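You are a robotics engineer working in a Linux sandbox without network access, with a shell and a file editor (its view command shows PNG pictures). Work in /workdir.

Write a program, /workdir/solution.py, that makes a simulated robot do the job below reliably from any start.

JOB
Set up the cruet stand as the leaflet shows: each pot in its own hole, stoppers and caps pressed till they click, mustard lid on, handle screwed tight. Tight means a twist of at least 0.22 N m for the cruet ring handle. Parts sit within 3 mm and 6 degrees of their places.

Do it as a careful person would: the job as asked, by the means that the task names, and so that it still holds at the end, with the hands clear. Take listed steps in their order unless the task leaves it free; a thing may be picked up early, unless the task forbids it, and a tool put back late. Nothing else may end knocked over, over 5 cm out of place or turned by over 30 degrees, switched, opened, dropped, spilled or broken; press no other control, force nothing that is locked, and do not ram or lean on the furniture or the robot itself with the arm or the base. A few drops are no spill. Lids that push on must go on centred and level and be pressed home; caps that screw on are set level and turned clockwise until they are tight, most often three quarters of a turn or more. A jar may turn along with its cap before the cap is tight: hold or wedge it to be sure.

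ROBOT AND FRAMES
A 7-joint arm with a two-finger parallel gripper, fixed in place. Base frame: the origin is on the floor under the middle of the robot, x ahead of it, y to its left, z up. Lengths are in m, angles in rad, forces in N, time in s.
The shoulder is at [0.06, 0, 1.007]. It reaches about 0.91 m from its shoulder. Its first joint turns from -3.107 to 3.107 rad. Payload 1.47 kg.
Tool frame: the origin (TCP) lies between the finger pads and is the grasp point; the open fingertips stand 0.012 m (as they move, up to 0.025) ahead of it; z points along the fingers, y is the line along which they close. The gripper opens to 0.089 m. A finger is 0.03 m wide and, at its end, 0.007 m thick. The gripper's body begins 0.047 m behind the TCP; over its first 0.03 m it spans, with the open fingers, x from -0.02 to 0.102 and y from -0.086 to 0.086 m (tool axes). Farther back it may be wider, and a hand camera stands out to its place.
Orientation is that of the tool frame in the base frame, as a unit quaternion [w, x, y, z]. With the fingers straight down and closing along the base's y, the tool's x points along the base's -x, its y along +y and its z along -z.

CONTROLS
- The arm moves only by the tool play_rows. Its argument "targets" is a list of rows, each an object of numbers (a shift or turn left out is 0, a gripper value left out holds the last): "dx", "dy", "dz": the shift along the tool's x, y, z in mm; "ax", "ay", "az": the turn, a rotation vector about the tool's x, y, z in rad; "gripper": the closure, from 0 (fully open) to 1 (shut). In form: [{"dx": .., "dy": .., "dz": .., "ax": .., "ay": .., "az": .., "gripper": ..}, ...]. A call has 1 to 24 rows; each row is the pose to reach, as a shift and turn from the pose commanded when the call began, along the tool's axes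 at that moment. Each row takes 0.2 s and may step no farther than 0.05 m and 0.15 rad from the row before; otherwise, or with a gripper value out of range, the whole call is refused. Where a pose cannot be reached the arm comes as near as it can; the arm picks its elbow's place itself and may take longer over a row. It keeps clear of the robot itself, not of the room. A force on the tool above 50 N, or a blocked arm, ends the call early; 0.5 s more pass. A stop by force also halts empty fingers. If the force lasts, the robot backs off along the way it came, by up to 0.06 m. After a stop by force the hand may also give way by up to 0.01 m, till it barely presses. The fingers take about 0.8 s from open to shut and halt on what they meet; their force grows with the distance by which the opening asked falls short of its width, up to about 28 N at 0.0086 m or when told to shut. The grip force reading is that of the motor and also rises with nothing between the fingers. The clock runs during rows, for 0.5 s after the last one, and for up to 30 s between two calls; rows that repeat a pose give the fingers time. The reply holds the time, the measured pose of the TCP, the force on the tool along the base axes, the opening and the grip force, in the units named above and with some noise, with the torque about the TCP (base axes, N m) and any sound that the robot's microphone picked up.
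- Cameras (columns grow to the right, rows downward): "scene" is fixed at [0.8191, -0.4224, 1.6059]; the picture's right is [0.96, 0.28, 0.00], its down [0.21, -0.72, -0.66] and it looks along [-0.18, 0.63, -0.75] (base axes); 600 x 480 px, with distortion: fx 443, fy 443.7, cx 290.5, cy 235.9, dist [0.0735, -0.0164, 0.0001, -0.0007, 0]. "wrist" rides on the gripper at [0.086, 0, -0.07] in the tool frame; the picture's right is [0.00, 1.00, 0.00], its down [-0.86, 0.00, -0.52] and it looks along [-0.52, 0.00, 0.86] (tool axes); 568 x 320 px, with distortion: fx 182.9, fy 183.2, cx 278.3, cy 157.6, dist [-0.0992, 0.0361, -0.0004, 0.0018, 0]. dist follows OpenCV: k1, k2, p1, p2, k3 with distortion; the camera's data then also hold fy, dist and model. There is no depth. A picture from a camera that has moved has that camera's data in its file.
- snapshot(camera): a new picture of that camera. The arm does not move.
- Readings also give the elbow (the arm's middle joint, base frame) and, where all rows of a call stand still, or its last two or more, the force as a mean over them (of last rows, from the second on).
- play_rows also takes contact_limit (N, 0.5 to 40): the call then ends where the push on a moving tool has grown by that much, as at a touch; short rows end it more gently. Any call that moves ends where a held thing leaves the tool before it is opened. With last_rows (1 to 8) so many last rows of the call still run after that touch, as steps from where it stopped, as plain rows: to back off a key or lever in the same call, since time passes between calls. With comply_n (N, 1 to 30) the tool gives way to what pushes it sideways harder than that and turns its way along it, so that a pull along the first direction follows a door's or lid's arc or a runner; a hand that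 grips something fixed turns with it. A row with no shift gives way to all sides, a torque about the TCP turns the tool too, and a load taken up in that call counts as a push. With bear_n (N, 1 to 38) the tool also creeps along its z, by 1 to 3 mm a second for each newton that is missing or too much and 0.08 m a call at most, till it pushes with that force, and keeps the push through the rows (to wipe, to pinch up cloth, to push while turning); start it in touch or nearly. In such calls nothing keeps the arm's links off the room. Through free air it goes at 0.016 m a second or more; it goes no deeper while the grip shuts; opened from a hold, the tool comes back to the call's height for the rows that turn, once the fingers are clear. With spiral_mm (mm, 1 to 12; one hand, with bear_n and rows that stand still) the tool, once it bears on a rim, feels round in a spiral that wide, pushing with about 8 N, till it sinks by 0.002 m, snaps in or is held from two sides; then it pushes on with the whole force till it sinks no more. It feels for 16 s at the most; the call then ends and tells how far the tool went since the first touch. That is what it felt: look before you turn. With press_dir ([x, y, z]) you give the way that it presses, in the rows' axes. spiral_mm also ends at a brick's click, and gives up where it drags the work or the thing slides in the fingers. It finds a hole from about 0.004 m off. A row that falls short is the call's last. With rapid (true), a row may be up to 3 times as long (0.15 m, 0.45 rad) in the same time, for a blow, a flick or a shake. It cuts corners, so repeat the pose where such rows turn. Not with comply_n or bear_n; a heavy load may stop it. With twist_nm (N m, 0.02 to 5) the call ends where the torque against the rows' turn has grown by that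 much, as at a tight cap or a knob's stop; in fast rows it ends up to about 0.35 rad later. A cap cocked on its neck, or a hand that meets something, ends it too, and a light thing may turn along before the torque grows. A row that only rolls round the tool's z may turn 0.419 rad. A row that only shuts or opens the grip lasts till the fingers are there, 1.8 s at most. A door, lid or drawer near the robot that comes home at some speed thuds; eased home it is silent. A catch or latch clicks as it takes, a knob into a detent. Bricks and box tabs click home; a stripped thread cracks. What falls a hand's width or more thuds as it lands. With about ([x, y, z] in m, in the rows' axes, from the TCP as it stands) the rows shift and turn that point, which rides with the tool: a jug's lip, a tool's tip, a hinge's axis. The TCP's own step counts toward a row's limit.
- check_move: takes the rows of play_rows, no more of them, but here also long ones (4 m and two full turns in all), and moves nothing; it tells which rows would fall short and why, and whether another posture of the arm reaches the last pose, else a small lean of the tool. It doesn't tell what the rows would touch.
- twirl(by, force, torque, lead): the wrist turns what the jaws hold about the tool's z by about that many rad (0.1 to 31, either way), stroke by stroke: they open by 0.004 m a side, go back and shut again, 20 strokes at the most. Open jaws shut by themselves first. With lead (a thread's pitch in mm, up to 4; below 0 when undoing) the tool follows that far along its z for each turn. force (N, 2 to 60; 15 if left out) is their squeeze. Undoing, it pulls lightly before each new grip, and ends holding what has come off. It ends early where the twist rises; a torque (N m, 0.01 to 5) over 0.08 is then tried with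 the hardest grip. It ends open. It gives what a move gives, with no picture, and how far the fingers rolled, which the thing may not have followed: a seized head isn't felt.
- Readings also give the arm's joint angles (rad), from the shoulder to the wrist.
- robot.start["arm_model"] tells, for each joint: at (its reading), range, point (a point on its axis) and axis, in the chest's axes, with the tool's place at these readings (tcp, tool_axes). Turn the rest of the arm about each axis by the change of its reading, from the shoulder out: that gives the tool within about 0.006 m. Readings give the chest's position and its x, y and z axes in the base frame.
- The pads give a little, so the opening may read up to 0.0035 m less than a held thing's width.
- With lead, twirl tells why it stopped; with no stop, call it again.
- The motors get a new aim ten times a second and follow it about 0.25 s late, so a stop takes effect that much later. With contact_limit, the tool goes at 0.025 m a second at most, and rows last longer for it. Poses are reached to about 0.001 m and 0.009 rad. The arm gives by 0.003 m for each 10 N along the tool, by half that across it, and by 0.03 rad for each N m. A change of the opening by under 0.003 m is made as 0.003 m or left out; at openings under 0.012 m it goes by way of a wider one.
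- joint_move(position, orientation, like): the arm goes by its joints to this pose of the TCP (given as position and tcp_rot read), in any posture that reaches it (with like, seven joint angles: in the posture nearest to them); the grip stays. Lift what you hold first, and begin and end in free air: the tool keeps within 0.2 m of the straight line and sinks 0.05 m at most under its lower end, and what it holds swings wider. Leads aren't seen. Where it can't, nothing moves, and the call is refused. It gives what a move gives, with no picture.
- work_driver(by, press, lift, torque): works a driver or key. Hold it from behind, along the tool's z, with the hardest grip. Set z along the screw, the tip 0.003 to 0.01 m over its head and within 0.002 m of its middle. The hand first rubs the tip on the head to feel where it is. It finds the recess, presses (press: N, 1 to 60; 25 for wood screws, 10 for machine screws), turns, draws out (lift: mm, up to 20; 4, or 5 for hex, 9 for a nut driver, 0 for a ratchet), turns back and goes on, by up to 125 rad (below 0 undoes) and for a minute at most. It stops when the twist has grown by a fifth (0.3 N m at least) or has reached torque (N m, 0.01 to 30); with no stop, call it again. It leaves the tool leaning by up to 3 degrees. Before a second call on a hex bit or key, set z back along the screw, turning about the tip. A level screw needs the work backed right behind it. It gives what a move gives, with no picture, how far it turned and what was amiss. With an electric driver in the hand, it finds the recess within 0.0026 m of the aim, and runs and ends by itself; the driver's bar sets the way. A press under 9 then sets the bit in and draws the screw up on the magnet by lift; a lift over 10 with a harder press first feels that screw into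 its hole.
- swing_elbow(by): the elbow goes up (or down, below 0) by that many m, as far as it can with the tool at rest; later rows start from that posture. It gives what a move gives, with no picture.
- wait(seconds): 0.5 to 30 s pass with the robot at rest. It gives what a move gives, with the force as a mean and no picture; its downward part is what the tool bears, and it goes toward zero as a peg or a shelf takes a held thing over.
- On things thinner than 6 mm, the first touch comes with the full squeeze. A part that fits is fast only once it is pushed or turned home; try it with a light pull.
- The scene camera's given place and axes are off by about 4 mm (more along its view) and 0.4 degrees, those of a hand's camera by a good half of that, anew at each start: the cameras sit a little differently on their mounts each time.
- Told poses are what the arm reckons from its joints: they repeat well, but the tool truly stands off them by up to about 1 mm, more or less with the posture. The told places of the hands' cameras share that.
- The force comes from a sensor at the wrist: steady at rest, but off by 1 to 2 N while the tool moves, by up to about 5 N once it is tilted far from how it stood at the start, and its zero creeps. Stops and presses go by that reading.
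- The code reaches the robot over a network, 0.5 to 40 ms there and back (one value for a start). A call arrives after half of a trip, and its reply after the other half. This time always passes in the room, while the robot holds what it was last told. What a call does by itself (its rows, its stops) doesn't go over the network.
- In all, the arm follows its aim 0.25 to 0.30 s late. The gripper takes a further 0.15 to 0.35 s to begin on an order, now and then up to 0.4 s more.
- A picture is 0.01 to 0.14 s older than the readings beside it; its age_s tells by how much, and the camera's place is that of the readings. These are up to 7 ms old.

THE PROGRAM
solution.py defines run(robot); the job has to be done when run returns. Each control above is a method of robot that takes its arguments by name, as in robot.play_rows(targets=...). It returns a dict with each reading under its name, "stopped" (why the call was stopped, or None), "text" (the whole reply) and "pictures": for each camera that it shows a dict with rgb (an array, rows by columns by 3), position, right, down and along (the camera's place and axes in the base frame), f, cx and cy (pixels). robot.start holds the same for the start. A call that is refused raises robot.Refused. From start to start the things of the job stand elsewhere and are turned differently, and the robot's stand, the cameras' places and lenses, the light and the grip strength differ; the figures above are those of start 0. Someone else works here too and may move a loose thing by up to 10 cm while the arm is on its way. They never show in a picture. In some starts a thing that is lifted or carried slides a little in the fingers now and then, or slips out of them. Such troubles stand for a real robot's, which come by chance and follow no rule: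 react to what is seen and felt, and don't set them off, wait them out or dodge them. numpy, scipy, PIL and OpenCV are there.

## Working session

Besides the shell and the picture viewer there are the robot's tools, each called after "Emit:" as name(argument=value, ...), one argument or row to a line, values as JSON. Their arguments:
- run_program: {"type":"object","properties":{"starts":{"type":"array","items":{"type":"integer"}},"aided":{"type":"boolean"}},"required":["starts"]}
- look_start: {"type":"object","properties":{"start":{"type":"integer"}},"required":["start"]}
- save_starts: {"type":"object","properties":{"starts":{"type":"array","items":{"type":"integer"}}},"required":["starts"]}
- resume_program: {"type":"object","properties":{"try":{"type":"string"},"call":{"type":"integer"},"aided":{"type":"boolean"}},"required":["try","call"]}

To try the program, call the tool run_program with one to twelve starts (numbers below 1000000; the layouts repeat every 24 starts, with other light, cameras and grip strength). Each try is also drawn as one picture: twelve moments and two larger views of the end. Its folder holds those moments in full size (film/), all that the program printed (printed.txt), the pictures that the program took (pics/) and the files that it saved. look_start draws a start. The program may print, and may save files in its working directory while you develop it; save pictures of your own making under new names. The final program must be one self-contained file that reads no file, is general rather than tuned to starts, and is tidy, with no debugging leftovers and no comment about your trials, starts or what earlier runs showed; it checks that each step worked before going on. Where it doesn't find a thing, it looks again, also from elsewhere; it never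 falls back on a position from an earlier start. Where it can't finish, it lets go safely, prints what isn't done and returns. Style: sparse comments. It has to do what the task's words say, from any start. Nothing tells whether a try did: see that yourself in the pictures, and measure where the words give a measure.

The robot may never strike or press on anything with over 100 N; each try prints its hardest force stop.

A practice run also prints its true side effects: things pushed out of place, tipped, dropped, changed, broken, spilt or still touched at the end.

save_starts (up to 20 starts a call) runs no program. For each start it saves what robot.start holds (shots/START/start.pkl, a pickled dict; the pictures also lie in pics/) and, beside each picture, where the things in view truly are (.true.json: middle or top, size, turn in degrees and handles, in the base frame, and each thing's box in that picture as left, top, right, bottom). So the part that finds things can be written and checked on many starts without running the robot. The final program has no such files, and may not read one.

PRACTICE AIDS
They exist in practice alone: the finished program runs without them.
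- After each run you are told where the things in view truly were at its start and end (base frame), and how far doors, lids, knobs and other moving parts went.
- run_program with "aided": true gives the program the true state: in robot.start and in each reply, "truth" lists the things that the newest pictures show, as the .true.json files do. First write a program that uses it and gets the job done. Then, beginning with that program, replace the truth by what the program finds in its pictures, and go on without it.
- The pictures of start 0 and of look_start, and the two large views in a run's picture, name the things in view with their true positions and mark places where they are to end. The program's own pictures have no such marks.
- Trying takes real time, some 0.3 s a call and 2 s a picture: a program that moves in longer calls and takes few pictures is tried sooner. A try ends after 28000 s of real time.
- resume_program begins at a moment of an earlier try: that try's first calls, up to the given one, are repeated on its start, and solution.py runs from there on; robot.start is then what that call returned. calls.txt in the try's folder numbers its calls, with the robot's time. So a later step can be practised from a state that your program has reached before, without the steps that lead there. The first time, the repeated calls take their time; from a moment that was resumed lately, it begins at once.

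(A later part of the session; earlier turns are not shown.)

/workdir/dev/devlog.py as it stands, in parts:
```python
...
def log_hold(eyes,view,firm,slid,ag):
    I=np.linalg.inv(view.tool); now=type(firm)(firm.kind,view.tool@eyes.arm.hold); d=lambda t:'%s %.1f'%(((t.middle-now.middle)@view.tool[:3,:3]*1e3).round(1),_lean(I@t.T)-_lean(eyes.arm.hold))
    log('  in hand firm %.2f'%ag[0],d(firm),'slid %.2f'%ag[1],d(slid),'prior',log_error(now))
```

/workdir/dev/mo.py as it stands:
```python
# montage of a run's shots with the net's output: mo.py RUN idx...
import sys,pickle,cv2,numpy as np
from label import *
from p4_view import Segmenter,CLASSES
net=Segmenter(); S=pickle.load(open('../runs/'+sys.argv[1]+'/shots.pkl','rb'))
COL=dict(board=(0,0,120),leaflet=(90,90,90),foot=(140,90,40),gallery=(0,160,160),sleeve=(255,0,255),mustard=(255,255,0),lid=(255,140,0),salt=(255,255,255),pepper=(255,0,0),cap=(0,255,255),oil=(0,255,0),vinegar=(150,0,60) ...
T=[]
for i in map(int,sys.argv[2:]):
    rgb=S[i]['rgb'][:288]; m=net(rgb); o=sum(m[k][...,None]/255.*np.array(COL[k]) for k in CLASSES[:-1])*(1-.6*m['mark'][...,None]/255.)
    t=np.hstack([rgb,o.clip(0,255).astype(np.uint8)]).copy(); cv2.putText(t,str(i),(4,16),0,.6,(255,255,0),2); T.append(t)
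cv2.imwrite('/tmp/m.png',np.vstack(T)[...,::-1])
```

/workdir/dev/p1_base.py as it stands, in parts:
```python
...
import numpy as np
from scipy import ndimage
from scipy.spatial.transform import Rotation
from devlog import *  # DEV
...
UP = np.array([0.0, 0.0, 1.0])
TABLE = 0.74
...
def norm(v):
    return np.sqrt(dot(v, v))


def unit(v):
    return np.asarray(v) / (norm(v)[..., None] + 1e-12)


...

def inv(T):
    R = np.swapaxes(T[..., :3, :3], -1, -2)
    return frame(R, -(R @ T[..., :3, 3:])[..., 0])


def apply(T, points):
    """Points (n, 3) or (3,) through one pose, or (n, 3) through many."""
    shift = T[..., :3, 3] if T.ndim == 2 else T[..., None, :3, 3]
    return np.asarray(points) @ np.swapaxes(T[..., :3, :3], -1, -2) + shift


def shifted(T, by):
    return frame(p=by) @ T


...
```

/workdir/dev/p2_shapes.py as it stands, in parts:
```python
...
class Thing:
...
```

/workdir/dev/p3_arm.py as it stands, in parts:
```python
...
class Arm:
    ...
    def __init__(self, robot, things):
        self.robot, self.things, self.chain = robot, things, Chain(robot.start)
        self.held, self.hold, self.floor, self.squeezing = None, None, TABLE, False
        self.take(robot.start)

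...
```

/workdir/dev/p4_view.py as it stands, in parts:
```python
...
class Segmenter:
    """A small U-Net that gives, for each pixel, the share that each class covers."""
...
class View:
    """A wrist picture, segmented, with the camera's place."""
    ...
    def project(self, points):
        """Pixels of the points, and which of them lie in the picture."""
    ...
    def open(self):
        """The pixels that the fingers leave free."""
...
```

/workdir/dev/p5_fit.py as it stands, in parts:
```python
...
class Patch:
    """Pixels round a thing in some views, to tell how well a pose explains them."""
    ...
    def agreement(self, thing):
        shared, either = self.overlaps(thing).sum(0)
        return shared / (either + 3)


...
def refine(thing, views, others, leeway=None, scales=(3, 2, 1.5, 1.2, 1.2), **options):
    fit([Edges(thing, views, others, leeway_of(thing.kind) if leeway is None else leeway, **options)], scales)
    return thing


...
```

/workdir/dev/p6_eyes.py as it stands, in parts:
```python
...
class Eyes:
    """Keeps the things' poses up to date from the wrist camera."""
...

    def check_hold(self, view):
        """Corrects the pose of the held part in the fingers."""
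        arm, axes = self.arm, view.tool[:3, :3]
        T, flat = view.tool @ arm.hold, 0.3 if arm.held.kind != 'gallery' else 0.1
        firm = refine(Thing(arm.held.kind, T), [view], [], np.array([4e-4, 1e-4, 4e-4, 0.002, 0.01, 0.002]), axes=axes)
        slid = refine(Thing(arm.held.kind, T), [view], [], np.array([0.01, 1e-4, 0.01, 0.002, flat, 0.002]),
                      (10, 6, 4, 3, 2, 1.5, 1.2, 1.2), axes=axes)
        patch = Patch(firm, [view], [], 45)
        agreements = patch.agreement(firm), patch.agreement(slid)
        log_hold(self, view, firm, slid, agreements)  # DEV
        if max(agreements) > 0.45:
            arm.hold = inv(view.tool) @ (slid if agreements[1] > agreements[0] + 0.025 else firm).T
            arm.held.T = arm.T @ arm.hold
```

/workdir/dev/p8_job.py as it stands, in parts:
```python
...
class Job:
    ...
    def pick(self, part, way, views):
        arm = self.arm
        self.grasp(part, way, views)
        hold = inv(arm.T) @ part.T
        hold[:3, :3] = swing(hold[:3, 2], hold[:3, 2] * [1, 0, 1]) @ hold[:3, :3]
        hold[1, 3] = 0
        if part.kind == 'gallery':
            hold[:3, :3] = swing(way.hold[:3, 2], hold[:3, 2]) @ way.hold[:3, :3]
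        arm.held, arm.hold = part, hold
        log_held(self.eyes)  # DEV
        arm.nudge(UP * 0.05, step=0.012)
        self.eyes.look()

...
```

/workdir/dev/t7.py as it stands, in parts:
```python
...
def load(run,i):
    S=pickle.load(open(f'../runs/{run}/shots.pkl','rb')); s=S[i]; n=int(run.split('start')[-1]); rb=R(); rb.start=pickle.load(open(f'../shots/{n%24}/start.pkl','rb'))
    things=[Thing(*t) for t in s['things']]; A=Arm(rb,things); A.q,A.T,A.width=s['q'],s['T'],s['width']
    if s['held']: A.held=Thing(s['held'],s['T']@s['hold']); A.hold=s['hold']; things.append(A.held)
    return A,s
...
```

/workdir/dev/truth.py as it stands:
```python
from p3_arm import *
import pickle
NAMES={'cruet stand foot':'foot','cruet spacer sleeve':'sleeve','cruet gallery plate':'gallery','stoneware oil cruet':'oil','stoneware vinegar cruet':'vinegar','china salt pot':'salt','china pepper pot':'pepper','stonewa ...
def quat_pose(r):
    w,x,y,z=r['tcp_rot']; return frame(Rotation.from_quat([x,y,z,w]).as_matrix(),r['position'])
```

```bash
cd /workdir/dev; for s in 157 162 165; do echo == $s; grep -v '^    \. [0-9]* [0-9]' ../runs/023_start$s/log.txt | grep -v 'in hand' | grep -m1 -B12 -A14 'SEEK gallery' | sed 's/np.float64//g; s/array//g' | cut -c1-170; done
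```

```text
== 157
  stand gallery 0.81 shift 0.2
    . 402 picture #102
  stand gallery 0.85 shift 2.4
  insert lean -1 tilt 0 hold [ 1.33  -0.009 76.196] opening 68 away [ 0. -0.  1.] j7 2.3
    . 404 picture #103
  stand gallery 0.85 shift 2.3
  insert lean -0 tilt 0 hold [ 0.961 -0.106 76.156] opening 57 away [-0. -0.  1.] j7 1.5
    . 406 picture #104
  stand gallery 0.78 shift 9.8
    . 409 picture #105
    . 411 picture #106
  stand gallery 0.48 shift 4.7
SEEK gallery
    . 413 picture #107
    . 415 picture #108
    . 417 picture #109
  find gallery [(([0.494, 0.248, 0.806]), (0.71)), (([0.508, 0.365, 0.791]), (0.2))]
    . 419 picture #110
    . 421 picture #111
  stand gallery 0.44 shift 1.3
SEEK gallery
    . 423 picture #112
    . 425 picture #113
    . 428 picture #114
  find gallery [(([0.494, 0.249, 0.805]), (0.71)), (([0.613, 0.253, 0.784]), (0.2))]
    . 430 picture #115
    . 432 picture #116
== 162
  confirmed ERR [ 0.6  0.4 -0.4] tilt 0/0
  hold [ 6.844  0.    27.512] lean -0.3
    . 399 picture #103
  insert lean -0 tilt 2 hold [ 5.753  0.161 26.912] opening 55 away [0. 0. 1.] j7 1.2
    . 402 picture #104
  stand gallery 0.91 shift 1.1
  host moved [-0.394 -3.681 -0.786] ERR [ 1.  -0.1  0.7] tilt 4/0
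    . 406 picture #105
  stand gallery 0.83 shift 6.2
    . 409 picture #106
    . 411 picture #107
  stand gallery 0.66 shift 7.1
SEEK gallery
    . 413 picture #108
    . 415 picture #109
    . 417 picture #110
  find gallery [(([0.498, 0.397, 0.804]), (0.81)), (([0.617, 0.398, 0.806]), (0.19))]
    . 419 picture #111
    . 421 picture #112
  stand gallery 0.40 shift 3.7
SEEK gallery
    . 423 picture #113
    . 425 picture #114
    . 427 picture #115
  find gallery [(([0.498, 0.397, 0.804]), (0.81)), (([0.617, 0.402, 0.799]), (0.25))]
    . 429 picture #116
    . 431 picture #117
== 165
  grasp lean 0 tilt 0 hold [-0.     0.    73.154] opening 67 away [0. 0. 1.] j7 -1.3
    . 569 picture #158
  confirm 0.83 shift 1.4
  confirmed ERR [-0.3  0.7 -0.9] tilt 0/0
  hold [ 0.918  0.    72.668] lean -0.0
    . 577 picture #159
  insert lean 0 tilt 0 hold [ 0.727  0.03  72.546] opening 68 away [-0. -0.  1.] j7 1.5
    . 579 picture #160
  stand gallery 0.68 shift 5.0
    . 582 picture #161
    . 584 picture #162
  stand gallery 0.57 shift 3.3
SEEK gallery
    . 586 picture #163
    . 588 picture #164
    . 590 picture #165
  find gallery [(([0.405, 0.309, 0.805]), (0.77)), (([0.4  , 0.416, 0.81 ]), (0.26))]
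    . 592 picture #166
    . 594 picture #167
  stand gallery 0.34 shift 13.0
SEEK gallery
    . 596 picture #168
    . 598 picture #169
    . 601 picture #170
  find gallery [(([0.405, 0.31 , 0.805]), (0.82)), (([0.297, 0.321, 0.799]), (0.12))]
    . 603 picture #171
    . 605 picture #172
```

```bash
cd /workdir/dev; export OPENBLAS_NUM_THREADS=1; python3 mo.py 023_start157 103 104 106 111; cp /tmp/m.png /tmp/m1.png; python3 mo.py 023_start162 105 107 112; cat /tmp/a.txt | cut -c1-200
```

```text
023_start159 233 [-0.8  0.1  0.7] [-0.2  0.9  1.9] med 0.66 y0 -0.2 sd 0.5 sleeve/90 0.71 gallery/4 0.88 stopper/92 0.59 handle/98 0.59 oil/90 0.89 oil/90 0.91 stopper/92 0.62 stopper/92 0.61 stopper/
 82s
023_start165 233 [ 1.1  0.5 -2.2] [-1.9  5.1  1.4] med 0.61 y0 1.0 sd 0.6 sleeve/90 0.68 gallery/4 0.90 vinegar/90 0.93 salt/90 0.82 cap/18 0.82 lid/60 0.53
 93s
023_start167 63 [1.2 0.4 1.4] [-0.4  3.   1.1] med 0.46 y0 0.1 sd 0.3 gallery/4 0.91 oil/90 0.89 mustard/14 0.92 stopper/92 0.66 cap/23 0.79
 28s
023_start162 131 [-1.8 -1.2  1. ] [-6.2  0.1 -0.1] med 0.56 y0 0.5 sd 0.3 oil/90 0.88 vinegar/90 0.88 mustard/17 0.91 handle/89 0.76 lid/9 0.70
 55s
023_start157 125 [ 1.3 -2.5  1.2] [-3.6 -2.3  5. ] med 0.52 y0 0.1 sd 0.2 handle/100 0.66
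 51s
023_start145 120 [ 1.3  0.1 -3.1] [-2.5  3.  -3.3] med 0.63 y0 -0.3 sd 0.4 lid/31 0.58 lid/26 0.65 lid/16 0.67
 52s
023_start153 113 [2.9 0.2 0. ] [-1.8 -0.5 -2.3] med 0.47 y0 -0.2 sd 0.2 vinegar/90 0.88 mustard/19 0.93 pepper/8 0.67
 50s
023_start163 278 [1.1 1.7 1.1] [ 2.8  3.6 -2.1] med 0.53 y0 -0.6 sd 0.7 vinegar/90 0.88 salt/62 0.76 lid/25 0.70 handle/90 0.64 lid/22 0.69
 118s
```

View /tmp/m1.png

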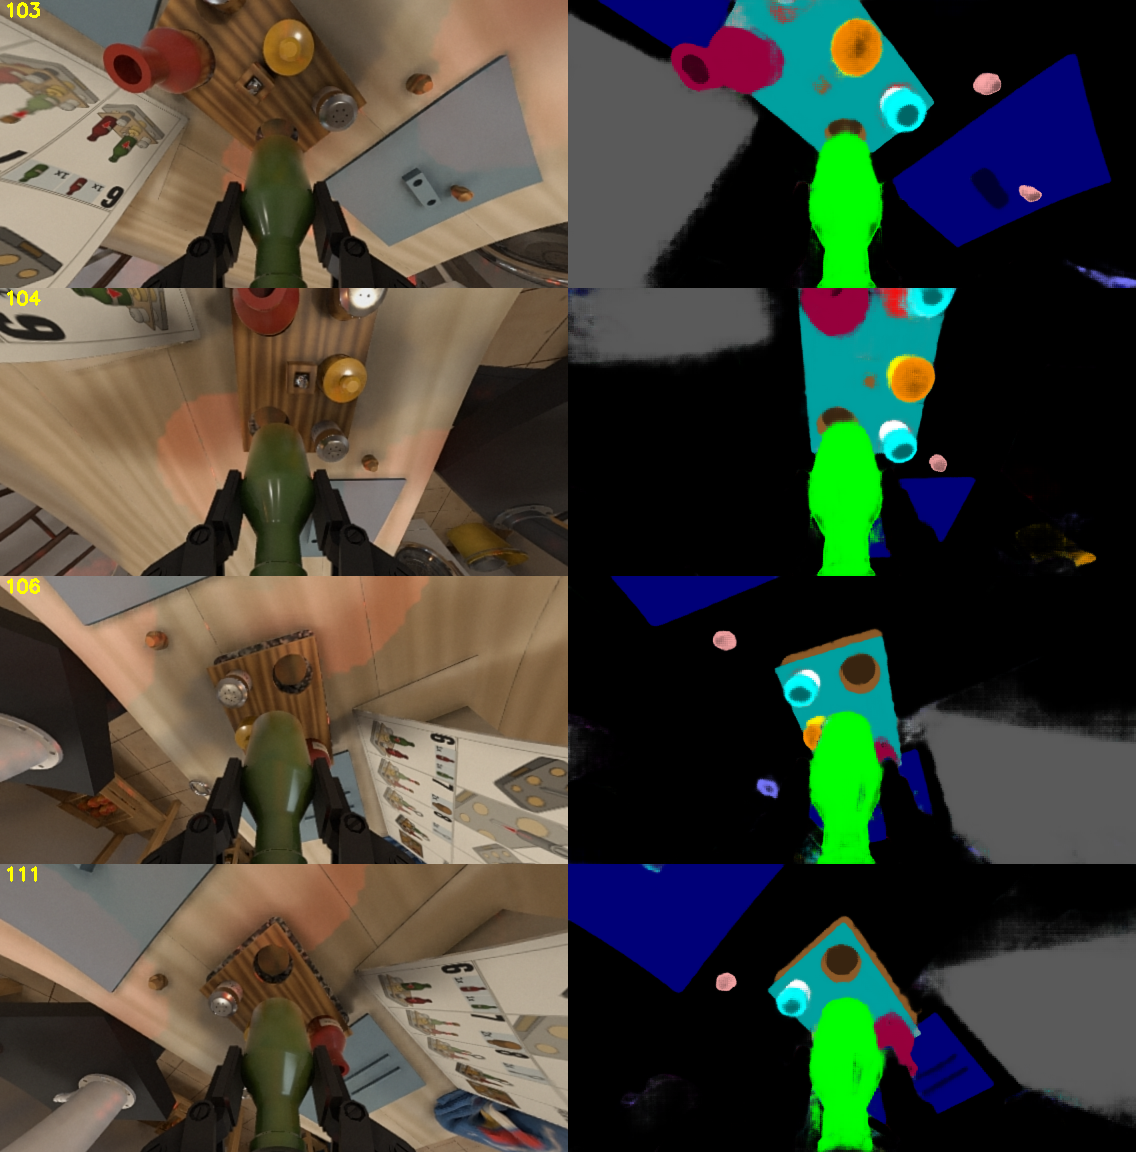

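```bash
cd /workdir/dev; export OPENBLAS_NUM_THREADS=1; python3 - <<'E'
import pickle,numpy as np
for r in (157,159,153,163,167):
    S=pickle.load(open(f'../runs/023_start{r}/shots.pkl','rb')); out=[]
    for i in range(10,len(S),12):
        T=[T for k,T,p in S[i]['things'] if k=='gallery']
        if T: out.append('%d:%.0e'%(i,np.abs(T[0][:3,:3]@T[0][:3,:3].T-np.eye(3)).max()))
    print(r,*out[:12])
E
grep -v '^    \. [0-9]* [0-9]' ../runs/023_start153/log.txt | sed -n '/= the pepper/,$p' | cut -c1-150 | head -34
```

```text
157 10:6e-16 22:7e-16 34:2e-15 46:2e-13 58:3e-10 70:2e-07 82:2e-05 94:2e-03 106:6e-01 118:4e+00
159 10:2e-15 22:1e-15 34:8e-15 46:2e-12 58:1e-10 70:4e-09 82:1e-07 94:3e-06 106:7e-04 118:2e-03 130:2e-02 142:2e-02
153 10:4e-16 22:1e-15 34:4e-15 46:2e-12 58:2e-09 70:1e-06 82:3e-03 94:1e+00 106:2e+01
163 10:4e-16 22:1e-15 34:1e-15 46:3e-15 58:1e-13 70:9e-12 82:3e-11 94:2e-08 106:1e-06 118:3e-05 130:6e-02 142:6e-02
167 10:6e-16 22:2e-16 34:3e-15 46:8e-13 58:7e-11
========= the pepper on the gallery
    . 147 picture #39
    . 150 picture #40
  examine pepper 0.86 lead 0.22 [0.87 0.82] ERR [-0.8 -0.4 -0.8] tilt 0/0
  off seat [-268.867  172.803  -14.833] tilt 0
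  plan pepper direct 0.9 best 0.9 
  grasp lean 0 tilt 0 hold [-0.     0.    62.586] opening 53 away [ 0. -0.  1.] j7 -2.0
    . 154 picture #41
  confirm 0.82 shift 0.7
  confirmed ERR [-0.7 -0.2 -1. ] tilt 0/0
  hold [-1.39   0.    63.378] lean 0.3
  in hand firm 0.87 [-0.3 -0.1 -0.6] 0.2 slid 0.87 [ 0.5 -0.1 -1.7] 0.8 prior ERR [-0.4  0.9 -0.9] tilt 0/0
    . 162 picture #42
  insert lean 0 tilt 0 hold [-1.747 -0.101 62.784] opening 54 away [0. 0. 1.] j7 -1.1
  in hand firm 0.79 [-0.1  0.  -0.1] 0.3 slid 0.85 [-11.2  -0.    5.5] 7.4 prior ERR [-0.5  0.2 -0.5] tilt 0/0
    . 165 picture #43
  stand gallery 0.92 shift 0.8
  insert lean 8 tilt 8 hold [-17.021  -0.097  67.963] opening 54 away [0. 0. 1.] j7 -1.8
  in hand firm 0.73 [ 0.1 -0.  -0.3] 0.4 slid 0.73 [ 3.3 -0.  -2.8] 0.4 prior ERR [ 5.6 -8.6 -8. ] tilt 0/8
    . 167 picture #44
  stand gallery 0.92 shift 0.9
  in hand firm 0.74 [ 0.  -0.  -0.1] -0.2 slid 0.78 [-16.7  -0.    6.3] 12.2 prior ERR [ 6.  -8.5 -7.7] tilt 0/8
    . 171 picture #45
  stand gallery 0.92 shift 0.3
  insert lean 20 tilt 20 hold [-40.419  -0.142  72.259] opening 54 away [ 0. -0.  1.] j7 -0.6
  in hand firm 0.66 [ 0.3 -0.   0.4] 0.3 slid 0.80 [23.1 -0.  -9.5] -15.9 prior ERR [-14.2 -17.1 -20.9] tilt 0/20
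    . 173 picture #46
  stand gallery 0.91 shift 0.8
  insert lean 5 tilt 5 hold [-8.685 -0.175 64.717] opening 54 away [ 0. -0.  1.] j7 0.2
  in hand firm 0.79 [ 0.2 -0.  -0.1] 0.1 slid 0.83 [ 7.9 -0.1 -4.5] -4.0 prior ERR [-5. -1. -3.] tilt 0/4
    . 175 picture #47
  stand gallery 0.90 shift 0.9
TROUBLE the pepper on the gallery does not go in
  set down lean 1 tilt 1 hold [ 1.489 -0.24  60.341] opening 54 away [0. 0. 1.] j7 -1.6
```

```bash
cd /workdir/dev; for s in 159 165 163 145 157; do echo == $s; grep -v '^    \. [0-9]* [0-9]' ../runs/023_start$s/log.txt | sed -n '/= the sleeve/,/= the gallery/p' | grep -v 'host moved\|stand foot' | sed 's/np.float64//g; s/array//g; s/    \. [0-9]* picture//' | awk '/^ #/{printf "%s",$0;next}{print}' | cut -c1-140 | grep -v "^  plan\|^  hold" | head -34; done
```

```text
== 159
========= the sleeve on the foot
 #12 #13  examine sleeve 0.77 lead 0.24 [0.78 0.76] ERR [ 0.2  0.4 -0.5] tilt 93/90
  off seat [ 252.041 -379.964  -23.483] tilt 87
  grasp lean 70 tilt 17 hold [-19.518  -0.     25.108] opening 48 away [-0. -0.  1.] j7 -2.0
 #14  confirm 0.71 shift 0.6
  confirmed ERR [ 0.3  0.2 -0.4] tilt 93/90
  in hand firm 0.00 [ 0. -0.  0.] 0.0 slid 0.00 [ 13.5   0.  -19.5] -11.4 prior ERR [ 0.8  0.7 -0.6] tilt 87/90
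 #15  insert lean 70 tilt 70 hold [-19.47    0.     24.664] opening 47 away [-0. -0.  1.] j7 2.7
  in hand firm 0.03 [-0.  0. -0.] -0.0 slid 0.03 [  2.9  -0.  -12.9] -10.4 prior ERR [0.9 0.4 0.3] tilt 0/176
 #16  in hand firm 0.01 [0.1 0.  0.1] 0.1 slid 0.00 [ 8.8  0.  -1.4] -6.9 prior ERR [1.9 0.3 0.8] tilt 0/176
 #17  hold [-19.47    0.     24.664] lean 70.0
  lowered 5 False left [ 0.632  0.911 56.072] [-0.2  0.   1. ]
  lowered 10 False left [ 0.332  1.011 55.972] [-0.4  0.3  0.9]
  lowered 5 True left [-2.468 -0.389 -0.428] [-0.6 -0.9  2.9]
 #18 #19  examine sleeve 0.47 lead 0.47 [0.47 0.48] ERR [-2.2 -2.7 -0.5] tilt 165/180
  off seat [-2.672 -3.729 -0.471] tilt 15
  grasp lean 20 tilt 11 hold [-12.84   -0.     30.666] opening 48 away [ 0.1 -0.   1. ] j7 -0.7
 #20  confirm 0.27 shift 6.0
TROUBLE the sleeve is not where it was
 #21 #22  examine sleeve 0.56 lead 0.23 [0.57 0.45] ERR [-1.2  1.1  0.5] tilt 0/180
  off seat [-1.499  0.055  0.537] tilt 0
========= the gallery on the foot
== 165
========= the sleeve on the foot
 #12 #13 #14  find sleeve [(([0.408, 0.296, 0.799]), (0.04))]
 #15 #16 #17 #18 #19 #20 #21 #22  find sleeve [(([ 0.535, -0.107,  0.752]), (0.34)), (([ 0.54 , -0.132,  0.754]), (0.26)), (([ 0.532, -0.101
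 #23 #24  examine sleeve 0.79 lead 0.22 [0.78 0.81] ERR [-0.3 -0.2 -1.4] tilt 91/90
  off seat [ 129.695 -425.382  -24.347] tilt 89
  grasp lean 70 tilt 19 hold [-18.794   0.     27.213] opening 48 away [-0.  0.  1.] j7 1.6
 #25  confirm 0.38 shift 4.1
TROUBLE the sleeve is not where it was
 #26 #27  examine sleeve 0.76 lead 0.18 [0.71 0.8 ] ERR [ 0.5 -0.2 -1.5] tilt 90/90
  off seat [ 130.514 -425.448  -24.447] tilt 90
  grasp lean 70 tilt 20 hold [-18.794   0.     27.213] opening 48 away [-0.  0.  1.] j7 -0.6
 #28  confirm 0.60 shift 1.5
  confirmed ERR [ 0.5 -0.3 -1.6] tilt 89/90
  in hand firm 0.00 [-0.  0. -0.] -0.0 slid 0.00 [-9.8 -0.   1.7] -6.8 prior ERR [-0.7  1.5 -1.3] tilt 89/90
 #29  insert lean 70 tilt 70 hold [-18.996   0.     27.133] opening 47 away [0. 0. 1.] j7 -2.8
  in hand firm 0.05 [-1.  -0.  -0.8] -0.2 slid 0.05 [-0.9 -0.  -2.9] 27.9 prior ERR [-1.2  2.4  0.9] tilt 0/180
 #30  in hand firm 0.15 [-0.2 -0.  -0.1] -0.0 slid 0.13 [-0.8  0.  -7.7] 38.0 prior ERR [-1.6  2.5  1. ] tilt 0/179
 #31  hold [-18.996   0.     27.133] lean 70.0
  lowered 5 False left [ 0.147  0.046 54.377] [ 0.   0.1 -0.1]
  lowered 10 False left [ 0.447 -0.154  0.477] [-1.4 -1.8  5.6]
 #32 #33  examine sleeve 0.47 lead 0.47 [0.49 0.45] ERR [  1.5  -1.2 -84.9] tilt 11/179
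  off seat [ 1.781 -2.924 -1.878] tilt 11
  grasp lean 0 tilt 11 hold [-0.     0.    34.872] opening 48 away [-0.1  0.2  1. ] j7 -2.4
 #34  confirm 0.30 shift 4.3
TROUBLE the sleeve is not where it was
 #35 #36  examine sleeve 0.56 lead 0.14 [0.58 0.44] ERR [  1.    2.7 -82.9] tilt 0/179
  off seat [1.096 1.891 0.164] tilt 0
========= the gallery on the foot
== 163
========= the sleeve on the foot
 #12 #13  examine sleeve 0.89 lead 0.89 [0.85 0.88] ERR [-1.2 -0.3 -2.1] tilt 180/0
  off seat [ 185.229 -408.785  -16.107] tilt 0
  grasp lean 20 tilt 20 hold [-12.84   -0.     30.666] opening 48 away [0. 0. 1.] j7 0.9
 #14  confirm 0.01 shift 9.7
TROUBLE the sleeve is not where it was
 #15 #16SEEK sleeve
 #17 #18 #19  find sleeve [(([ 0.738, -0.098,  0.762]), (0.71)), (([ 0.739, -0.096,  0.762]), (0.72)), (([ 0.738, -0.098,  0.762]), (0.7)), 
 #20 #21  examine sleeve 0.88 lead 0.88 [0.87 0.85] ERR [-0.6 -0.4 -1.7] tilt 180/0
  off seat [ 141.74  -408.876  -15.694] tilt 0
  grasp lean 10 tilt 10 hold [-3.473  0.    34.568] opening 48 away [-0.  0.  1.] j7 -0.9
 #22  confirm 0.79 shift 1.0
  confirmed ERR [-0.3 -0.3 -2.2] tilt 180/0
  in hand firm 0.82 [-0.3  0.  -0.3] -0.4 slid 0.82 [ 2.8  0.  -2.7] -3.9 prior ERR [-1.5 -0.7 -2.2] tilt 0/0
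 #23  insert lean 10 tilt 10 hold [-3.841  0.001 34.25 ] opening 48 away [-0. -0.  1.] j7 1.0
  in hand firm 0.71 [-0.   0.   0.1] 0.2 slid 0.76 [ 4.2  0.  -4.9] 19.2 prior ERR [-2.1  0.4 -2.2] tilt 0/1
 #24TROUBLE the sleeve on the foot does not go in
  set down lean 29 tilt 29 hold [-4.073  0.019 27.787] opening 48 away [-0. -0.  1.] j7 -2.3
 #25 #26  examine sleeve 0.88 lead 0.88 [0.85 0.85] ERR [-0.6 -0.5 -0.6] tilt 180/0
  off seat [ -94.461 -151.278  -22.569] tilt 0
  grasp lean 0 tilt 0 hold [-0.     0.    34.872] opening 48 away [-0.  0.  1.] j7 -2.8
 #27  confirm 0.85 shift 1.5
  confirmed ERR [-0.9 -0.7 -1. ] tilt 180/0
  in hand firm 0.81 [ 0.1 -0.1 -1. ] -0.0 slid 0.82 [ 2.6 -0.1 -3. ] 5.2 prior ERR [-1.7 -0.2 -1. ] tilt 0/0
 #28  insert lean -0 tilt 0 hold [ 1.25  -0.059 34.082] opening 47 away [-0. -0.  1.] j7 -2.6
  in hand firm 0.61 [-0.3  0.  -0.3] 0.1 slid 0.60 [-13.5   0.   17. ] 3.5 prior ERR [-2.4 -0.4 -0. ] tilt 0/0
 #29  in hand firm 0.57 [0.1 0.  0.1] 0.2 slid 0.57 [ 2.3 -0.1 -5.4] 10.1 prior ERR [-1.3  0.4 -0.5] tilt 0/0
 #30  hold [ 0.887 -0.034 33.913] lean 0.2
  lowered 5 False left [ 0.249  0.171 -0.   ] [-1.8 -0.6  3.8]
 #31 #32 #33  examine sleeve 0.57 lead 0.57 [0.54 0.53] ERR [-1.5  0.5 -1.4] tilt 0/0
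  off seat [ 0.534  0.646 -1.433] tilt 0
========= the gallery on the foot
== 145
========= the sleeve on the foot
 #12 #13  examine sleeve 0.79 lead 0.79 [0.8  0.73] ERR [-0.4 -2.6 -1.9] tilt 180/0
  off seat [ 272.782 -302.687  -15.897] tilt 0
  grasp lean 10 tilt 10 hold [-3.473  0.    34.568] opening 48 away [-0. -0.  1.] j7 0.6
 #14  confirm 0.56 shift 2.2
  confirmed ERR [-0.8 -2.  -2.2] tilt 180/0
  in hand firm 0.76 [-0.2 -0.  -0.3] -0.0 slid 0.83 [ 6.7 -0.  -6.5] 12.8 prior ERR [-1.6  0.6 -2.8] tilt 0/0
 #15TROUBLE the sleeve on the foot does not go in
  set down lean 23 tilt 23 hold [ 0.371 -0.041 26.888] opening 49 away [-0.  0.  1.] j7 2.1
 #16 #17  examine sleeve 0.83 lead 0.83 [0.8  0.82] ERR [-0.2 -0.8  0.5] tilt 0/0
  off seat [ 101.986 -251.813  -13.489] tilt 0
  grasp lean 0 tilt 0 hold [-0.     0.    34.872] opening 48 away [ 0. -0.  1.] j7 -1.6
 #18  confirm 0.80 shift 0.6
  confirmed ERR [-0.2 -0.6  0.3] tilt 0/0
  in hand firm 0.49 [ 0.1 -0.   0.2] 0.0 slid 0.47 [-2.5 -0.   4.4] 11.2 prior ERR [-0.5 -1.5 -0.7] tilt 0/0
 #19  insert lean 0 tilt 0 hold [-0.406 -0.003 35.568] opening 49 away [ 0. -0.  1.] j7 2.9
  in hand firm 0.24 [0.4 0.1 0. ] 0.9 slid 0.23 [-2.3  0.1 -0.4] 10.1 prior ERR [-0.2 -0.1 -0.6] tilt 0/0
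 #20  in hand firm 0.24 [0.3 0.1 0. ] 0.7 slid 0.23 [-0.8  0.1 -0.5] 5.9 prior ERR [-0.2  0.4 -0.9] tilt 1/1
 #21  hold [-0.406 -0.003 35.568] lean 0.2
  lowered 5 False left [ 0.329  0.381 -0.563] [-0.6 -0.3  2.7]
 #22 #23  examine sleeve 0.56 lead 0.56 [0.53 0.54] ERR [1.7 0.5 0.2] tilt 0/0
  off seat [1.998 1.362 0.203] tilt 0
========= the gallery on the foot
== 157
========= the sleeve on the foot
 #12 #13  examine sleeve 0.82 lead 0.82 [0.79 0.81] ERR [ 0.3  0.5 -0.3] tilt 0/0
SEEK lid
 #14 #15 #16  find lid [(([ 0.546, -0.034,  0.762]), (0.71))]
 #17 #18  examine sleeve 0.84 lead 0.84 [0.86 0.8 ] ERR [ 0.2  0.1 -0.6] tilt 0/0
  off seat [ 272.259 -279.745  -14.643] tilt 0
  grasp lean 20 tilt 20 hold [-12.84   -0.     30.666] opening 48 away [-0.  0.  1.] j7 -0.1
 #19  confirm 0.73 shift 1.2
  confirmed ERR [ 0.4  0.  -0.9] tilt 0/0
  in hand firm 0.81 [-1.  -0.  -1.5] -0.2 slid 0.80 [ 6.7  0.  -7.7] 10.4 prior ERR [ 2.5  0.3 -0.5] tilt 0/0
 #20  insert lean 20 tilt 20 hold [-13.513   0.001  29.386] opening 48 away [-0. -0.  1.] j7 1.8
  in hand firm 0.30 [0.1 0.  0. ] 0.1 slid 0.28 [13.9  0.  -9. ] 3.1 prior ERR [ 0.9 -0.5 -0.3] tilt 0/0
 #21  in hand firm 0.68 [-0.5 -0.  -0.9] 0.0 slid 0.70 [ 8.3  0.  -9.1] 17.5 prior ERR [ 1.1 -0.2  0.5] tilt 0/0
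 #22  hold [-14.064  -0.004  28.489] lean 20.1
  lowered 5 False left [-0.221  0.457 55.168] [-0.9  0.2  0.2]
  lowered 10 False left [-0.621  1.057 55.168] [-0.2 -0.1 -0.3]
TROUBLE the sleeve slipped out
 #23 #24  examine sleeve 0.50 lead 0.16 [0.49 0.48] ERR [ 0.6  0.4 -0.1] tilt 0/0
  off seat [-0.082  0.666 -0.131] tilt 0
========= the gallery on the foot
```

```bash
cd /workdir/dev; export OPENBLAS_NUM_THREADS=1; cat > mc.py <<'E'
# crops round a kind with the net's output and label: mc.py KIND RUN:idx ...
import sys,pickle,cv2,numpy as np
from label import *
net=Segmenter(); kind=sys.argv[1]; cache_={}
COL=dict(board=(0,0,120),leaflet=(90,90,90),foot=(140,90,40),gallery=(0,160,160),sleeve=(255,0,255),mustard=(255,255,0),lid=(255,140,0),salt=(255,255,255),pepper=(255,0,0),cap=(0,255,255),oil=(0,255,0),vinegar=(150,0,60),stopper=(255,170,170),handle=(120,120,255),mark=(0,0,0))
T=[]
for a in sys.argv[2:]:
    r,i=a.split(':'); r=r if 'start' in r else sorted(glob.glob(f'../runs/*_start{r}'))[-1].split('/')[-1]; i=int(i)
    if r not in cache_: cache_.clear(); cache_[r]=pickle.load(open('../runs/'+r+'/shots.pkl','rb'))
    s=cache_[r][i]; rgb=s['rgb'][:288]; m=net(rgb); o=sum(m[k][...,None]/255.*np.array(COL[k]) for k in CLASSES[:-1])*(1-.6*m['mark'][...,None]/255.)
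    v=View(s,m,s['T'],s['width'],s['mount']); c=[np.array(t['centre']) for t in s['truth'] if NAMES.get(t['name'])==kind]+[Thing(k,X).middle for k,X,_ in s['things'] if k==kind]
    if s['held']==kind: c=[Thing(kind,s['T']@s['hold']).middle]
    uv=v.project(min(c,key=lambda p:norm(p-v.T[:3,3])))[0]; h=60; u0,v0=int(np.clip(uv[0]-h,0,568-2*h)),int(np.clip(uv[1]-h,0,288-2*h))
    t=np.vstack([x[v0:v0+2*h,u0:u0+2*h] for x in(rgb,o.clip(0,255).astype(np.uint8))]); t=cv2.resize(t,None,fx=1.75,fy=1.75,interpolation=cv2.INTER_CUBIC); cv2.putText(t,a[-8:],(4,16),0,.55,(255,255,0),1); T.append(t)
n=min(6,len(T))
while len(T)%n: T.append(0*T[0])
cv2.imwrite('/tmp/m.png',np.vstack([np.hstack(T[i:i+n]) for i in range(0,len(T),n)])[...,::-1])
E
sed -i 's/^import sys,pickle,cv2,numpy as np/import sys,glob,pickle,cv2,numpy as np/' mc.py; python3 mc.py sleeve 163:14 163:31 163:32 165:25 165:30 165:32 159:15 159:18 159:19 145:19 145:22 145:23
```

```text
(no output)
```

View /tmp/m.png

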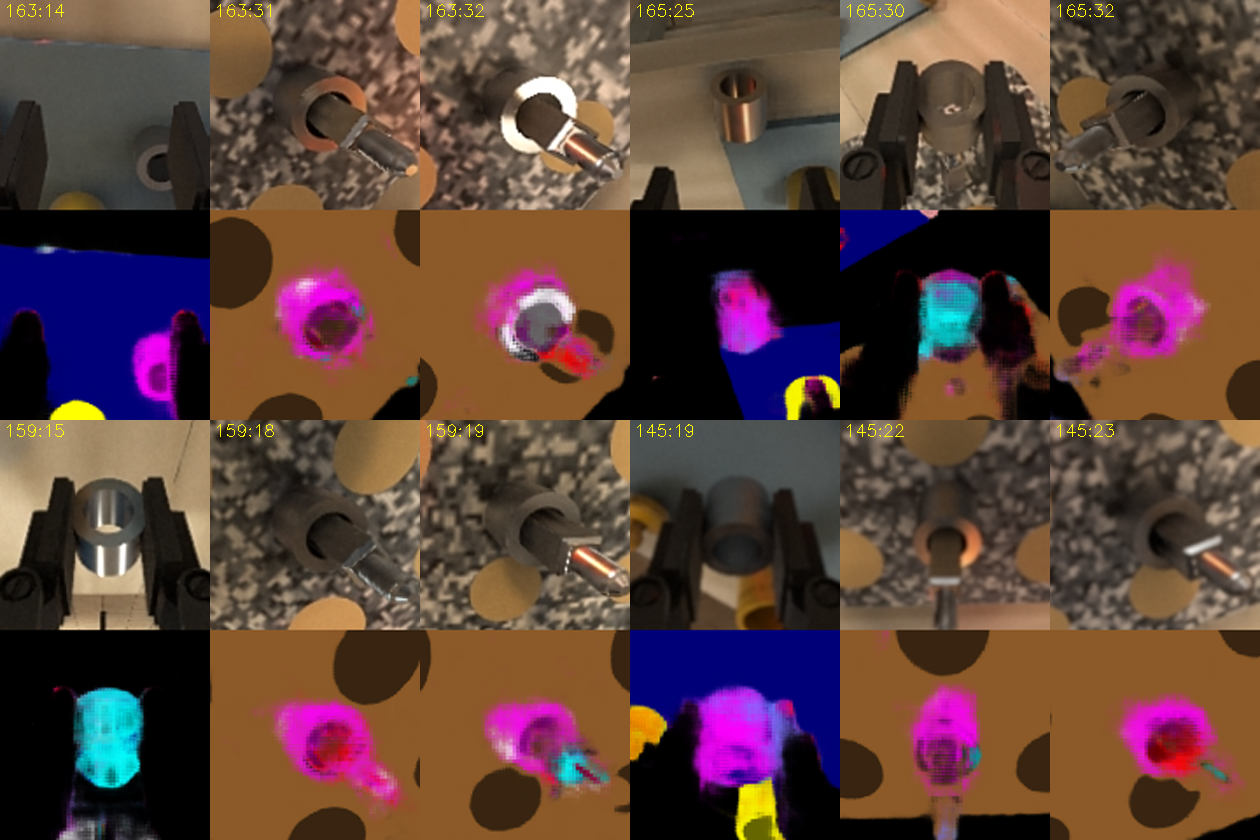

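```bash
cd /workdir/dev; cat > seated.sh <<'E'
for r in "$@"; do grep -v '^    \.' ../runs/$r/log.txt | awk -v r=$r '/lowered|press lean|turned/{f=1} /examine/{e=$0;n++} /off seat/{if(f){sub(/  examine /,"",e); sub(/\[[0-9. ]*\] /,"",e); print substr(r,10),n,e,$0}; f=0;n=0}' | sed 's/  */ /g'; done
E
bash seated.sh $(cd ../runs; ls -d 023_*) | sort -k3,3 | cut -c1-130 | grep -v sleeve;  grep -v '^    \. [0-9]* [0-9]' ../runs/023_start165/log.txt | sed -n '/= the lid/,/= the cap/p' | grep -v 'host moved\|stand \|in hand' | sed 's/np.float64//g; s/array//g; s/    \. [0-9]* picture//' | awk '/^ #/{printf "%s",$0;next}{print}' | cut -c1-170 | head -24
```

```text
157 1 cap 0.91 lead 0.20 ERR [-0.1 -0.7 -0.8] tilt 0/0 off seat [-0.572 -0.756 -0.771] tilt 0
157 1 cap 0.91 lead 0.21 ERR [-0.2 -0.8 -0.8] tilt 0/0 off seat [-0.597 -1.135 -0.005] tilt 0
159 1 cap 0.90 lead 0.19 ERR [ 0.8 1.4 -1.1] tilt 0/0 off seat [ 0.002 0.14 -1.85 ] tilt 0
159 1 cap 0.92 lead 0.21 ERR [ 1.1 1.3 -0.2] tilt 0/0 off seat [ 0.788 0.976 -0.958] tilt 0
165 1 cap 0.92 lead 0.23 ERR [-0.1 0.6 -0.5] tilt 0/0 off seat [ 0.036 0.156 -0.204] tilt 0
165 1 cap 0.93 lead 0.19 ERR [ 0.2 0.4 -0.6] tilt 0/0 off seat [ 0.25 -0.677 -0.562] tilt 0
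145 1 gallery 0.95 lead 0.26 ERR [-0.5 0.3 -1. ] tilt 0/0 yaw 0.7 off seat [-0.493 -0.52 -0.965] tilt 0
153 1 gallery 0.93 lead 0.25 ERR [-1. 0.4 -0.3] tilt 1/0 yaw -0.0 off seat [-0.278 0.357 -0.272] tilt 1
157 1 gallery 0.94 lead 0.26 ERR [-0.1 0.3 -0.3] tilt 0/0 yaw -0.2 off seat [-0.557 0.007 -0.388] tilt 0
159 1 gallery 0.94 lead 0.26 ERR [ 1.7 0.8 -0.3] tilt 0/0 yaw -0.0 off seat [-0.35 -0.169 -0.313] tilt 0
162 1 gallery 0.94 lead 0.26 ERR [ 0.4 0.6 -0.9] tilt 0/0 yaw 0.1 off seat [-0.19 0.026 -0.87 ] tilt 0
163 1 gallery 0.94 lead 0.26 ERR [-0.9 -0.1 -0.7] tilt 0/0 yaw 0.3 off seat [-0.074 -0.204 -0.669] tilt 0
165 1 gallery 0.94 lead 0.25 ERR [-0.5 1.5 -0.5] tilt 0/0 yaw -0.4 off seat [-0.102 -0.19 -0.506] tilt 0
167 1 gallery 0.93 lead 0.25 ERR [-0.1 -0.5 -0.6] tilt 0/0 yaw -0.2 off seat [-0.374 0.116 -0.596] tilt 0
145 3 lid 0.67 lead 0.01 ERR [-1.1 -1.4 -0.3] tilt 23/26 off seat [ 6.149 -0.76 6.262] tilt 23
145 3 lid 0.70 lead 0.01 ERR [ 1.9 -0.6 -12.4] tilt 168/16 off seat [-0.022 0.176 20.543] tilt 168
145 3 lid 0.71 lead 0.01 ERR [-1.4 -0.9 -1.3] tilt 16/15 off seat [-0.712 3.782 4.468] tilt 16
157 3 lid 0.73 lead 0.03 ERR [-0. -0.6 -0.7] tilt 0/0 off seat [-0.686 -0.7 -0.231] tilt 0
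159 1 lid 0.76 lead 0.04 ERR [ 0.9 1.1 -0.6] tilt 0/0 off seat [ 0.433 0.628 -1.056] tilt 0
162 1 lid 0.70 lead 0.07 ERR [ 1.8 -0.1 0.1] tilt 13/9 off seat [-8.267 0.668 5.039] tilt 13
162 1 lid 0.77 lead 0.04 ERR [-0.6 0.3 0.1] tilt 0/0 off seat [-0.551 -0.269 -0.978] tilt 0
162 9 lid 0.73 lead 0.02 ERR [0.2 0.1 1.4] tilt 0/0 off seat [-6.337 4.773 7.158] tilt 0
163 3 lid 0.70 lead 0.02 ERR [-0.9 -1. -0.2] tilt 19/22 off seat [-2.068 3.036 4.886] tilt 19
163 4 lid 0.75 lead 0.02 ERR [-1.2 -0.8 -1.3] tilt 0/0 off seat [-0.273 -1.03 -0.576] tilt 0
165 1 lid 0.76 lead 0.05 ERR [-0.1 -0.4 -0.9] tilt 0/0 off seat [-1.236 0.296 -1.087] tilt 0
165 6 lid 0.60 lead 0.09 ERR [-0.6 -0. -3. ] tilt 63/60 off seat [-21.921 -4.92 -1.432] tilt 63
145 1 mustard 0.95 lead 0.42 ERR [-1. -0.6 -1.2] tilt 0/0 off seat [-1.052 0.22 -1.157] tilt 0
153 1 mustard 0.95 lead 0.42 ERR [-1. -0. -0.1] tilt 0/0 off seat [-0.816 -0.218 -0.128] tilt 0
157 1 mustard 0.96 lead 0.43 ERR [ 0.6 0.2 -0.9] tilt 0/0 off seat [ 0.168 -0.346 -0.923] tilt 0
159 1 mustard 0.96 lead 0.43 ERR [ 0.8 0.3 -0.1] tilt 0/0 off seat [-0.116 0.564 -0.064] tilt 0
162 1 mustard 0.97 lead 0.41 ERR [-0.3 0.3 0.1] tilt 0/0 off seat [-0.275 1.062 0.132] tilt 0
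163 1 mustard 0.97 lead 0.40 ERR [-1.3 -0.5 -1.2] tilt 0/0 off seat [-0.082 -0.37 -1.213] tilt 0
165 1 mustard 0.95 lead 0.40 ERR [-0.3 0.6 0.2] tilt 0/0 off seat [0.008 1.218 0.193] tilt 0
167 1 mustard 0.97 lead 0.40 ERR [-0.7 -0.3 -0.6] tilt 0/0 off seat [ 0.145 -0.794 -0.566] tilt 0
159 1 oil 0.94 lead 0.21 ERR [ 1. 1.1 -0.3] tilt 0/0 off seat [ 0.382 1.38 -0.511] tilt 0
145 1 pepper 0.89 lead 0.25 ERR [-0.5 -0.2 -0.7] tilt 0/0 off seat [ 0.013 0.93 -0.676] tilt 0
153 1 pepper 0.90 lead 0.20 ERR [-0.9 -0.2 0.1] tilt 0/0 off seat [-224.559 26.443 -21.826] tilt 0
153 1 pepper 0.90 lead 0.23 ERR [-0.9 -0.7 -0.3] tilt 0/0 off seat [ 0.897 -3.628 2.735] tilt 0
157 1 pepper 0.90 lead 0.21 ERR [-0.1 -0.6 -0.2] tilt 0/0 off seat [ 0.327 1.076 -0.239] tilt 0
159 1 pepper 0.90 lead 0.22 ERR [ 0.9 0.3 -0.3] tilt 0/0 off seat [-0.108 0.462 -0.266] tilt 0
162 1 pepper 0.89 lead 0.21 ERR [0.1 0.5 0.1] tilt 0/0 off seat [ 0.612 -0.194 0.088] tilt 0
163 1 pepper 0.93 lead 0.25 ERR [-0.6 -0.2 -1.1] tilt 0/0 off seat [ 1.253 -0.075 -1.06 ] tilt 0
165 1 pepper 0.85 lead 0.27 ERR [-0.1 0.8 -0.3] tilt 0/0 off seat [ 0.119 0.394 -0.275] tilt 0
167 1 pepper 0.87 lead 0.23 ERR [-0.9 0.1 -0.4] tilt 0/0 off seat [-0.021 0.253 -0.354] tilt 0
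145 1 salt 0.94 lead 0.23 ERR [-1. -0.4 -0.4] tilt 0/0 off seat [-0.533 0.121 -0.408] tilt 0
157 1 salt 0.94 lead 0.24 ERR [ 0.5 -0.3 -0.4] tilt 0/0 off seat [ 0.988 0.16 -0.402] tilt 0
159 1 salt 0.95 lead 0.24 ERR [ 0.9 0.1 -0.6] tilt 0/0 off seat [ 1.034 -0.387 -0.619] tilt 0
162 1 salt 0.94 lead 0.22 ERR [0.1 0.2 0.6] tilt 0/0 off seat [-0.096 0.566 0.591] tilt 0
163 1 salt 0.96 lead 0.31 ERR [-0.5 0.1 -2. ] tilt 0/0 off seat [ 0.505 0.969 -1.983] tilt 0
165 2 salt 0.93 lead 0.24 ERR [ 0.1 0.8 -0.9] tilt 0/0 off seat [ 0.857 0.837 -0.92 ] tilt 0
167 1 salt 0.95 lead 0.26 ERR [-0.1 -0.1 -0.4] tilt 0/0 off seat [-0.052 0.551 -0.437] tilt 0
157 1 vinegar 0.90 lead 0.19 ERR [ 0.1 -0. -0.8] tilt 0/0 off seat [ 1.19 -0.252 -0.651] tilt 0
159 1 vinegar 0.91 lead 0.21 ERR [ 1.1 -0.1 -0.1] tilt 0/0 off seat [ 1.455 -0.783 -0.136] tilt 0
165 1 vinegar 0.88 lead 0.23 ERR [-0.9 0.5 -1.1] tilt 0/0 off seat [-2.481 1.679 -0.783] tilt 0
========= the lid on the mustard
 #75 #76  examine lid 0.76 lead 0.22 [0.75 0.77] ERR [-0.1  0.6 -0. ] tilt 0/0
  off seat [ 91.174 -86.965 -60.995] tilt 0
  plan lid direct 1.1 best 1.1 
  grasp lean 0 tilt 0 hold [-0.     0.    40.087] opening 36 away [ 0. -0.  1.] j7 -0.9
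 #77  confirm 0.76 shift 0.6
  confirmed ERR [ 0.1  0.6 -0.3] tilt 0/0
  hold [ 0.097  0.    40.139] lean 0.0
 #78  insert lean -0 tilt 0 hold [-0.303  0.098 39.983] opening 37 away [0. 0. 1.] j7 1.7
 #79  insert lean 1 tilt 1 hold [-23.683   0.102  68.784] opening 37 away [-0. -0.  1.] j7 -2.5
 #80 #81  hold [-23.296   0.093  69.099] lean 0.8
  lowered 5 False left [ 0.037 -0.631 -2.147] [ 0.3 -0.3 -0.1]
 #82 #83 #84SEEK lid
 #85 #86 #87  find lid [(([0.419, 0.281, 0.799]), (0.22))]
 #88 #89 #90 #91 #92 #93 #94 #95  find lid [(([0.408, 0.283, 0.809]), (0.15))]
 #96 #97 #98 #99 #100 #101 #102 #103  find lid [(([0.409, 0.283, 0.81 ]), (0.18))]
TROUBLE the lid is nowhere to be seen
 #104 #105SEEK lid
 #106 #107 #108  find lid [(([0.416, 0.285, 0.824]), (0.1))]
 #109 #110 #111 #112 #113 #114 #115 #116  find lid [(([0.406, 0.279, 0.806]), (0.25))]
 #117 #118  examine lid 0.46 lead 0.04 [0.26 0.59] ERR [ 4.9 -0.2 -4.7] tilt 102/60
 #119  examine lid 0.53 lead 0.01 [0.62 0.39] ERR [ 0.1  0.6 -2.6] tilt 107/60
 #120  examine lid 0.61 lead 0.02 [0.69 0.49 0.61] ERR [  5.1   2.2 -14.2] tilt 158/60
 #121  examine lid 0.52 lead 0.00 [0.69 0.49 0.6  0.33] ERR [  2.9   3.7 -12.8] tilt 155/60
```

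```bash
cd /workdir/dev; export OPENBLAS_NUM_THREADS=1; python3 - <<'E'
p='p1_base.py'; s=open(p).read()
a=s.index("def inv(T):"); b=s.index("def apply(")
s=s[:a]+s[b:]
s=s.replace("from scipy import ndimage\n","from numpy.linalg import inv\nfrom scipy import ndimage\n")
open(p,'w').write(s)
p='p6_eyes.py'; s=open(p).read()
a=s.index("    def check_hold(self, view):")
s=s[:a]+'''    def check_hold(self, view):
        """Corrects the pose of the held part in the fingers, where it may have slid down."""
        arm, (_, closing, ahead) = self.arm, view.tool[:3, :3].T
        down = unit(closing * closing[2] - UP + 1e-3 * ahead)
        axes, taken = np.c_[np.cross(closing, down), closing, down], view.tool @ arm.taken
        firm, slid = (refine(Thing(arm.held.kind, taken), [view], [], np.array([4e-4, 1e-4, slide, 0.002, 0.01, 0.002]),
                             scales, axes=axes) for slide, scales in ((4e-4, (3, 2, 1.5)), (0.004, (10, 6, 4, 3, 2, 1.5))))
        patch = Patch(firm, [view], [], 45)
        agreements = patch.agreement(firm), patch.agreement(slid)
        log_hold(self, view, firm, slid, agreements)  # DEV
        if agreements[1] > max(agreements[0] + 0.02 + norm(slid.middle - firm.middle) / 0.1, 0.6):
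            arm.hold = arm.taken = inv(view.tool) @ slid.T
        elif agreements[0] > 0.6:
            arm.hold = inv(view.tool) @ firm.T
        arm.held.T = arm.T @ arm.hold
'''
open(p,'w').write(s)
p='p3_arm.py'; s=open(p).read()
s=s.replace("self.held, self.hold, self.floor, self.squeezing = None, None, TABLE, False","self.floor, self.squeezing = TABLE, False\n        self.held = self.hold = self.taken = None  # the part in the fingers, its pose there, and that pose when taken")
open(p,'w').write(s)
p='p8_job.py'; s=open(p).read()
s=s.replace("arm.held, arm.hold = part, hold\n","arm.held, arm.hold, arm.taken = part, hold, hold\n")
open(p,'w').write(s)
E
cat > t9.py <<'E'
# check_hold offline
from p8_job import *
import p6_eyes,sys,glob,collections
p6_eyes.log_hold=lambda *a:None
net=Segmenter(); R=collections.defaultdict(list); rng=np.random.default_rng(0)
class A: pass
for r in sys.argv[1:]:
    S=pickle.load(open(r+'/shots.pkl','rb')); F=pickle.load(open(r+'/fitted.pkl','rb')); count=collections.Counter()
    for h in F['holds']:
        for i in h['idx'][:3]:
            s=S[i]; t=min((t for t in s['truth'] if NAMES.get(t['name'])==h['k']),key=lambda t:norm(apply(s['T'],h['T'][:3,3])-t['centre']))
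            tilt=np.degrees(np.arccos(np.clip((s['T']@h['T'])[2,2],-1,1)))
            if min(abs(tilt-t['tilt']),abs(180-tilt-t['tilt']))>2.5 or count[h['k']]>5: continue
            count[h['k']]+=1; v=View(s,net(s['rgb'][:ROWS]),s['T'],s['width'],s['mount']); g=unit(-s['T'][2,:3]*[1,0,1]); row=[]
            for slide in(0,.005):
                e=A(); e.arm=a=A(); a.T=s['T']; a.hold=a.taken=shifted(h['T'],-g*slide+rng.normal(0,.0007,3)*[1,0,1]); a.held=Thing(h['k'],a.T@a.hold); m=lambda H:Thing(h['k'],H).middle
                e0=norm(m(a.hold)-m(h['T'])); Eyes.check_hold(e,v); row+=[e0*1e3,norm(m(a.hold)-m(h['T']))*1e3]
            R[h['k']].append(row)
for k,v in R.items(): v=np.array(v); print(k,len(v),'mean',v.mean(0).round(1),'max',v.max(0).round(1),'fixed %.2f'%(v[:,3]<2.5).mean())
E
python3 t9.py ../runs/023_*
```

```text
sleeve 24 mean [0.8 0.8 4.9 3.8] max [1.8 1.8 7.2 6.7] fixed 0.17
gallery 21 mean [0.9 0.6 4.8 1.5] max [1.9 1.  5.8 3.7] fixed 0.95
mustard 22 mean [0.9 0.9 5.2 2.3] max [2.  1.4 7.1 4.2] fixed 0.68
pepper 30 mean [0.9 1.  5.  2.5] max [2.1 2.3 5.9 4.7] fixed 0.47
salt 20 mean [0.8 1.  4.9 2.5] max [1.5 1.9 6.4 4.1] fixed 0.45
lid 24 mean [0.8 1.2 4.9 4.8] max [2.1 7.3 5.7 5.8] fixed 0.00
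cap 22 mean [0.8 1.  5.3 2.4] max [1.7 1.5 6.4 4.6] fixed 0.50
vinegar 12 mean [0.9 0.9 4.6 3.8] max [1.8 1.5 5.5 4.8] fixed 0.08
oil 11 mean [1.  0.7 5.3 4. ] max [1.6 1.4 6.2 5.7] fixed 0.09
stopper 6 mean [0.7 0.6 5.1 3.4] max [1.3 1.1 5.9 4.7] fixed 0.33
```

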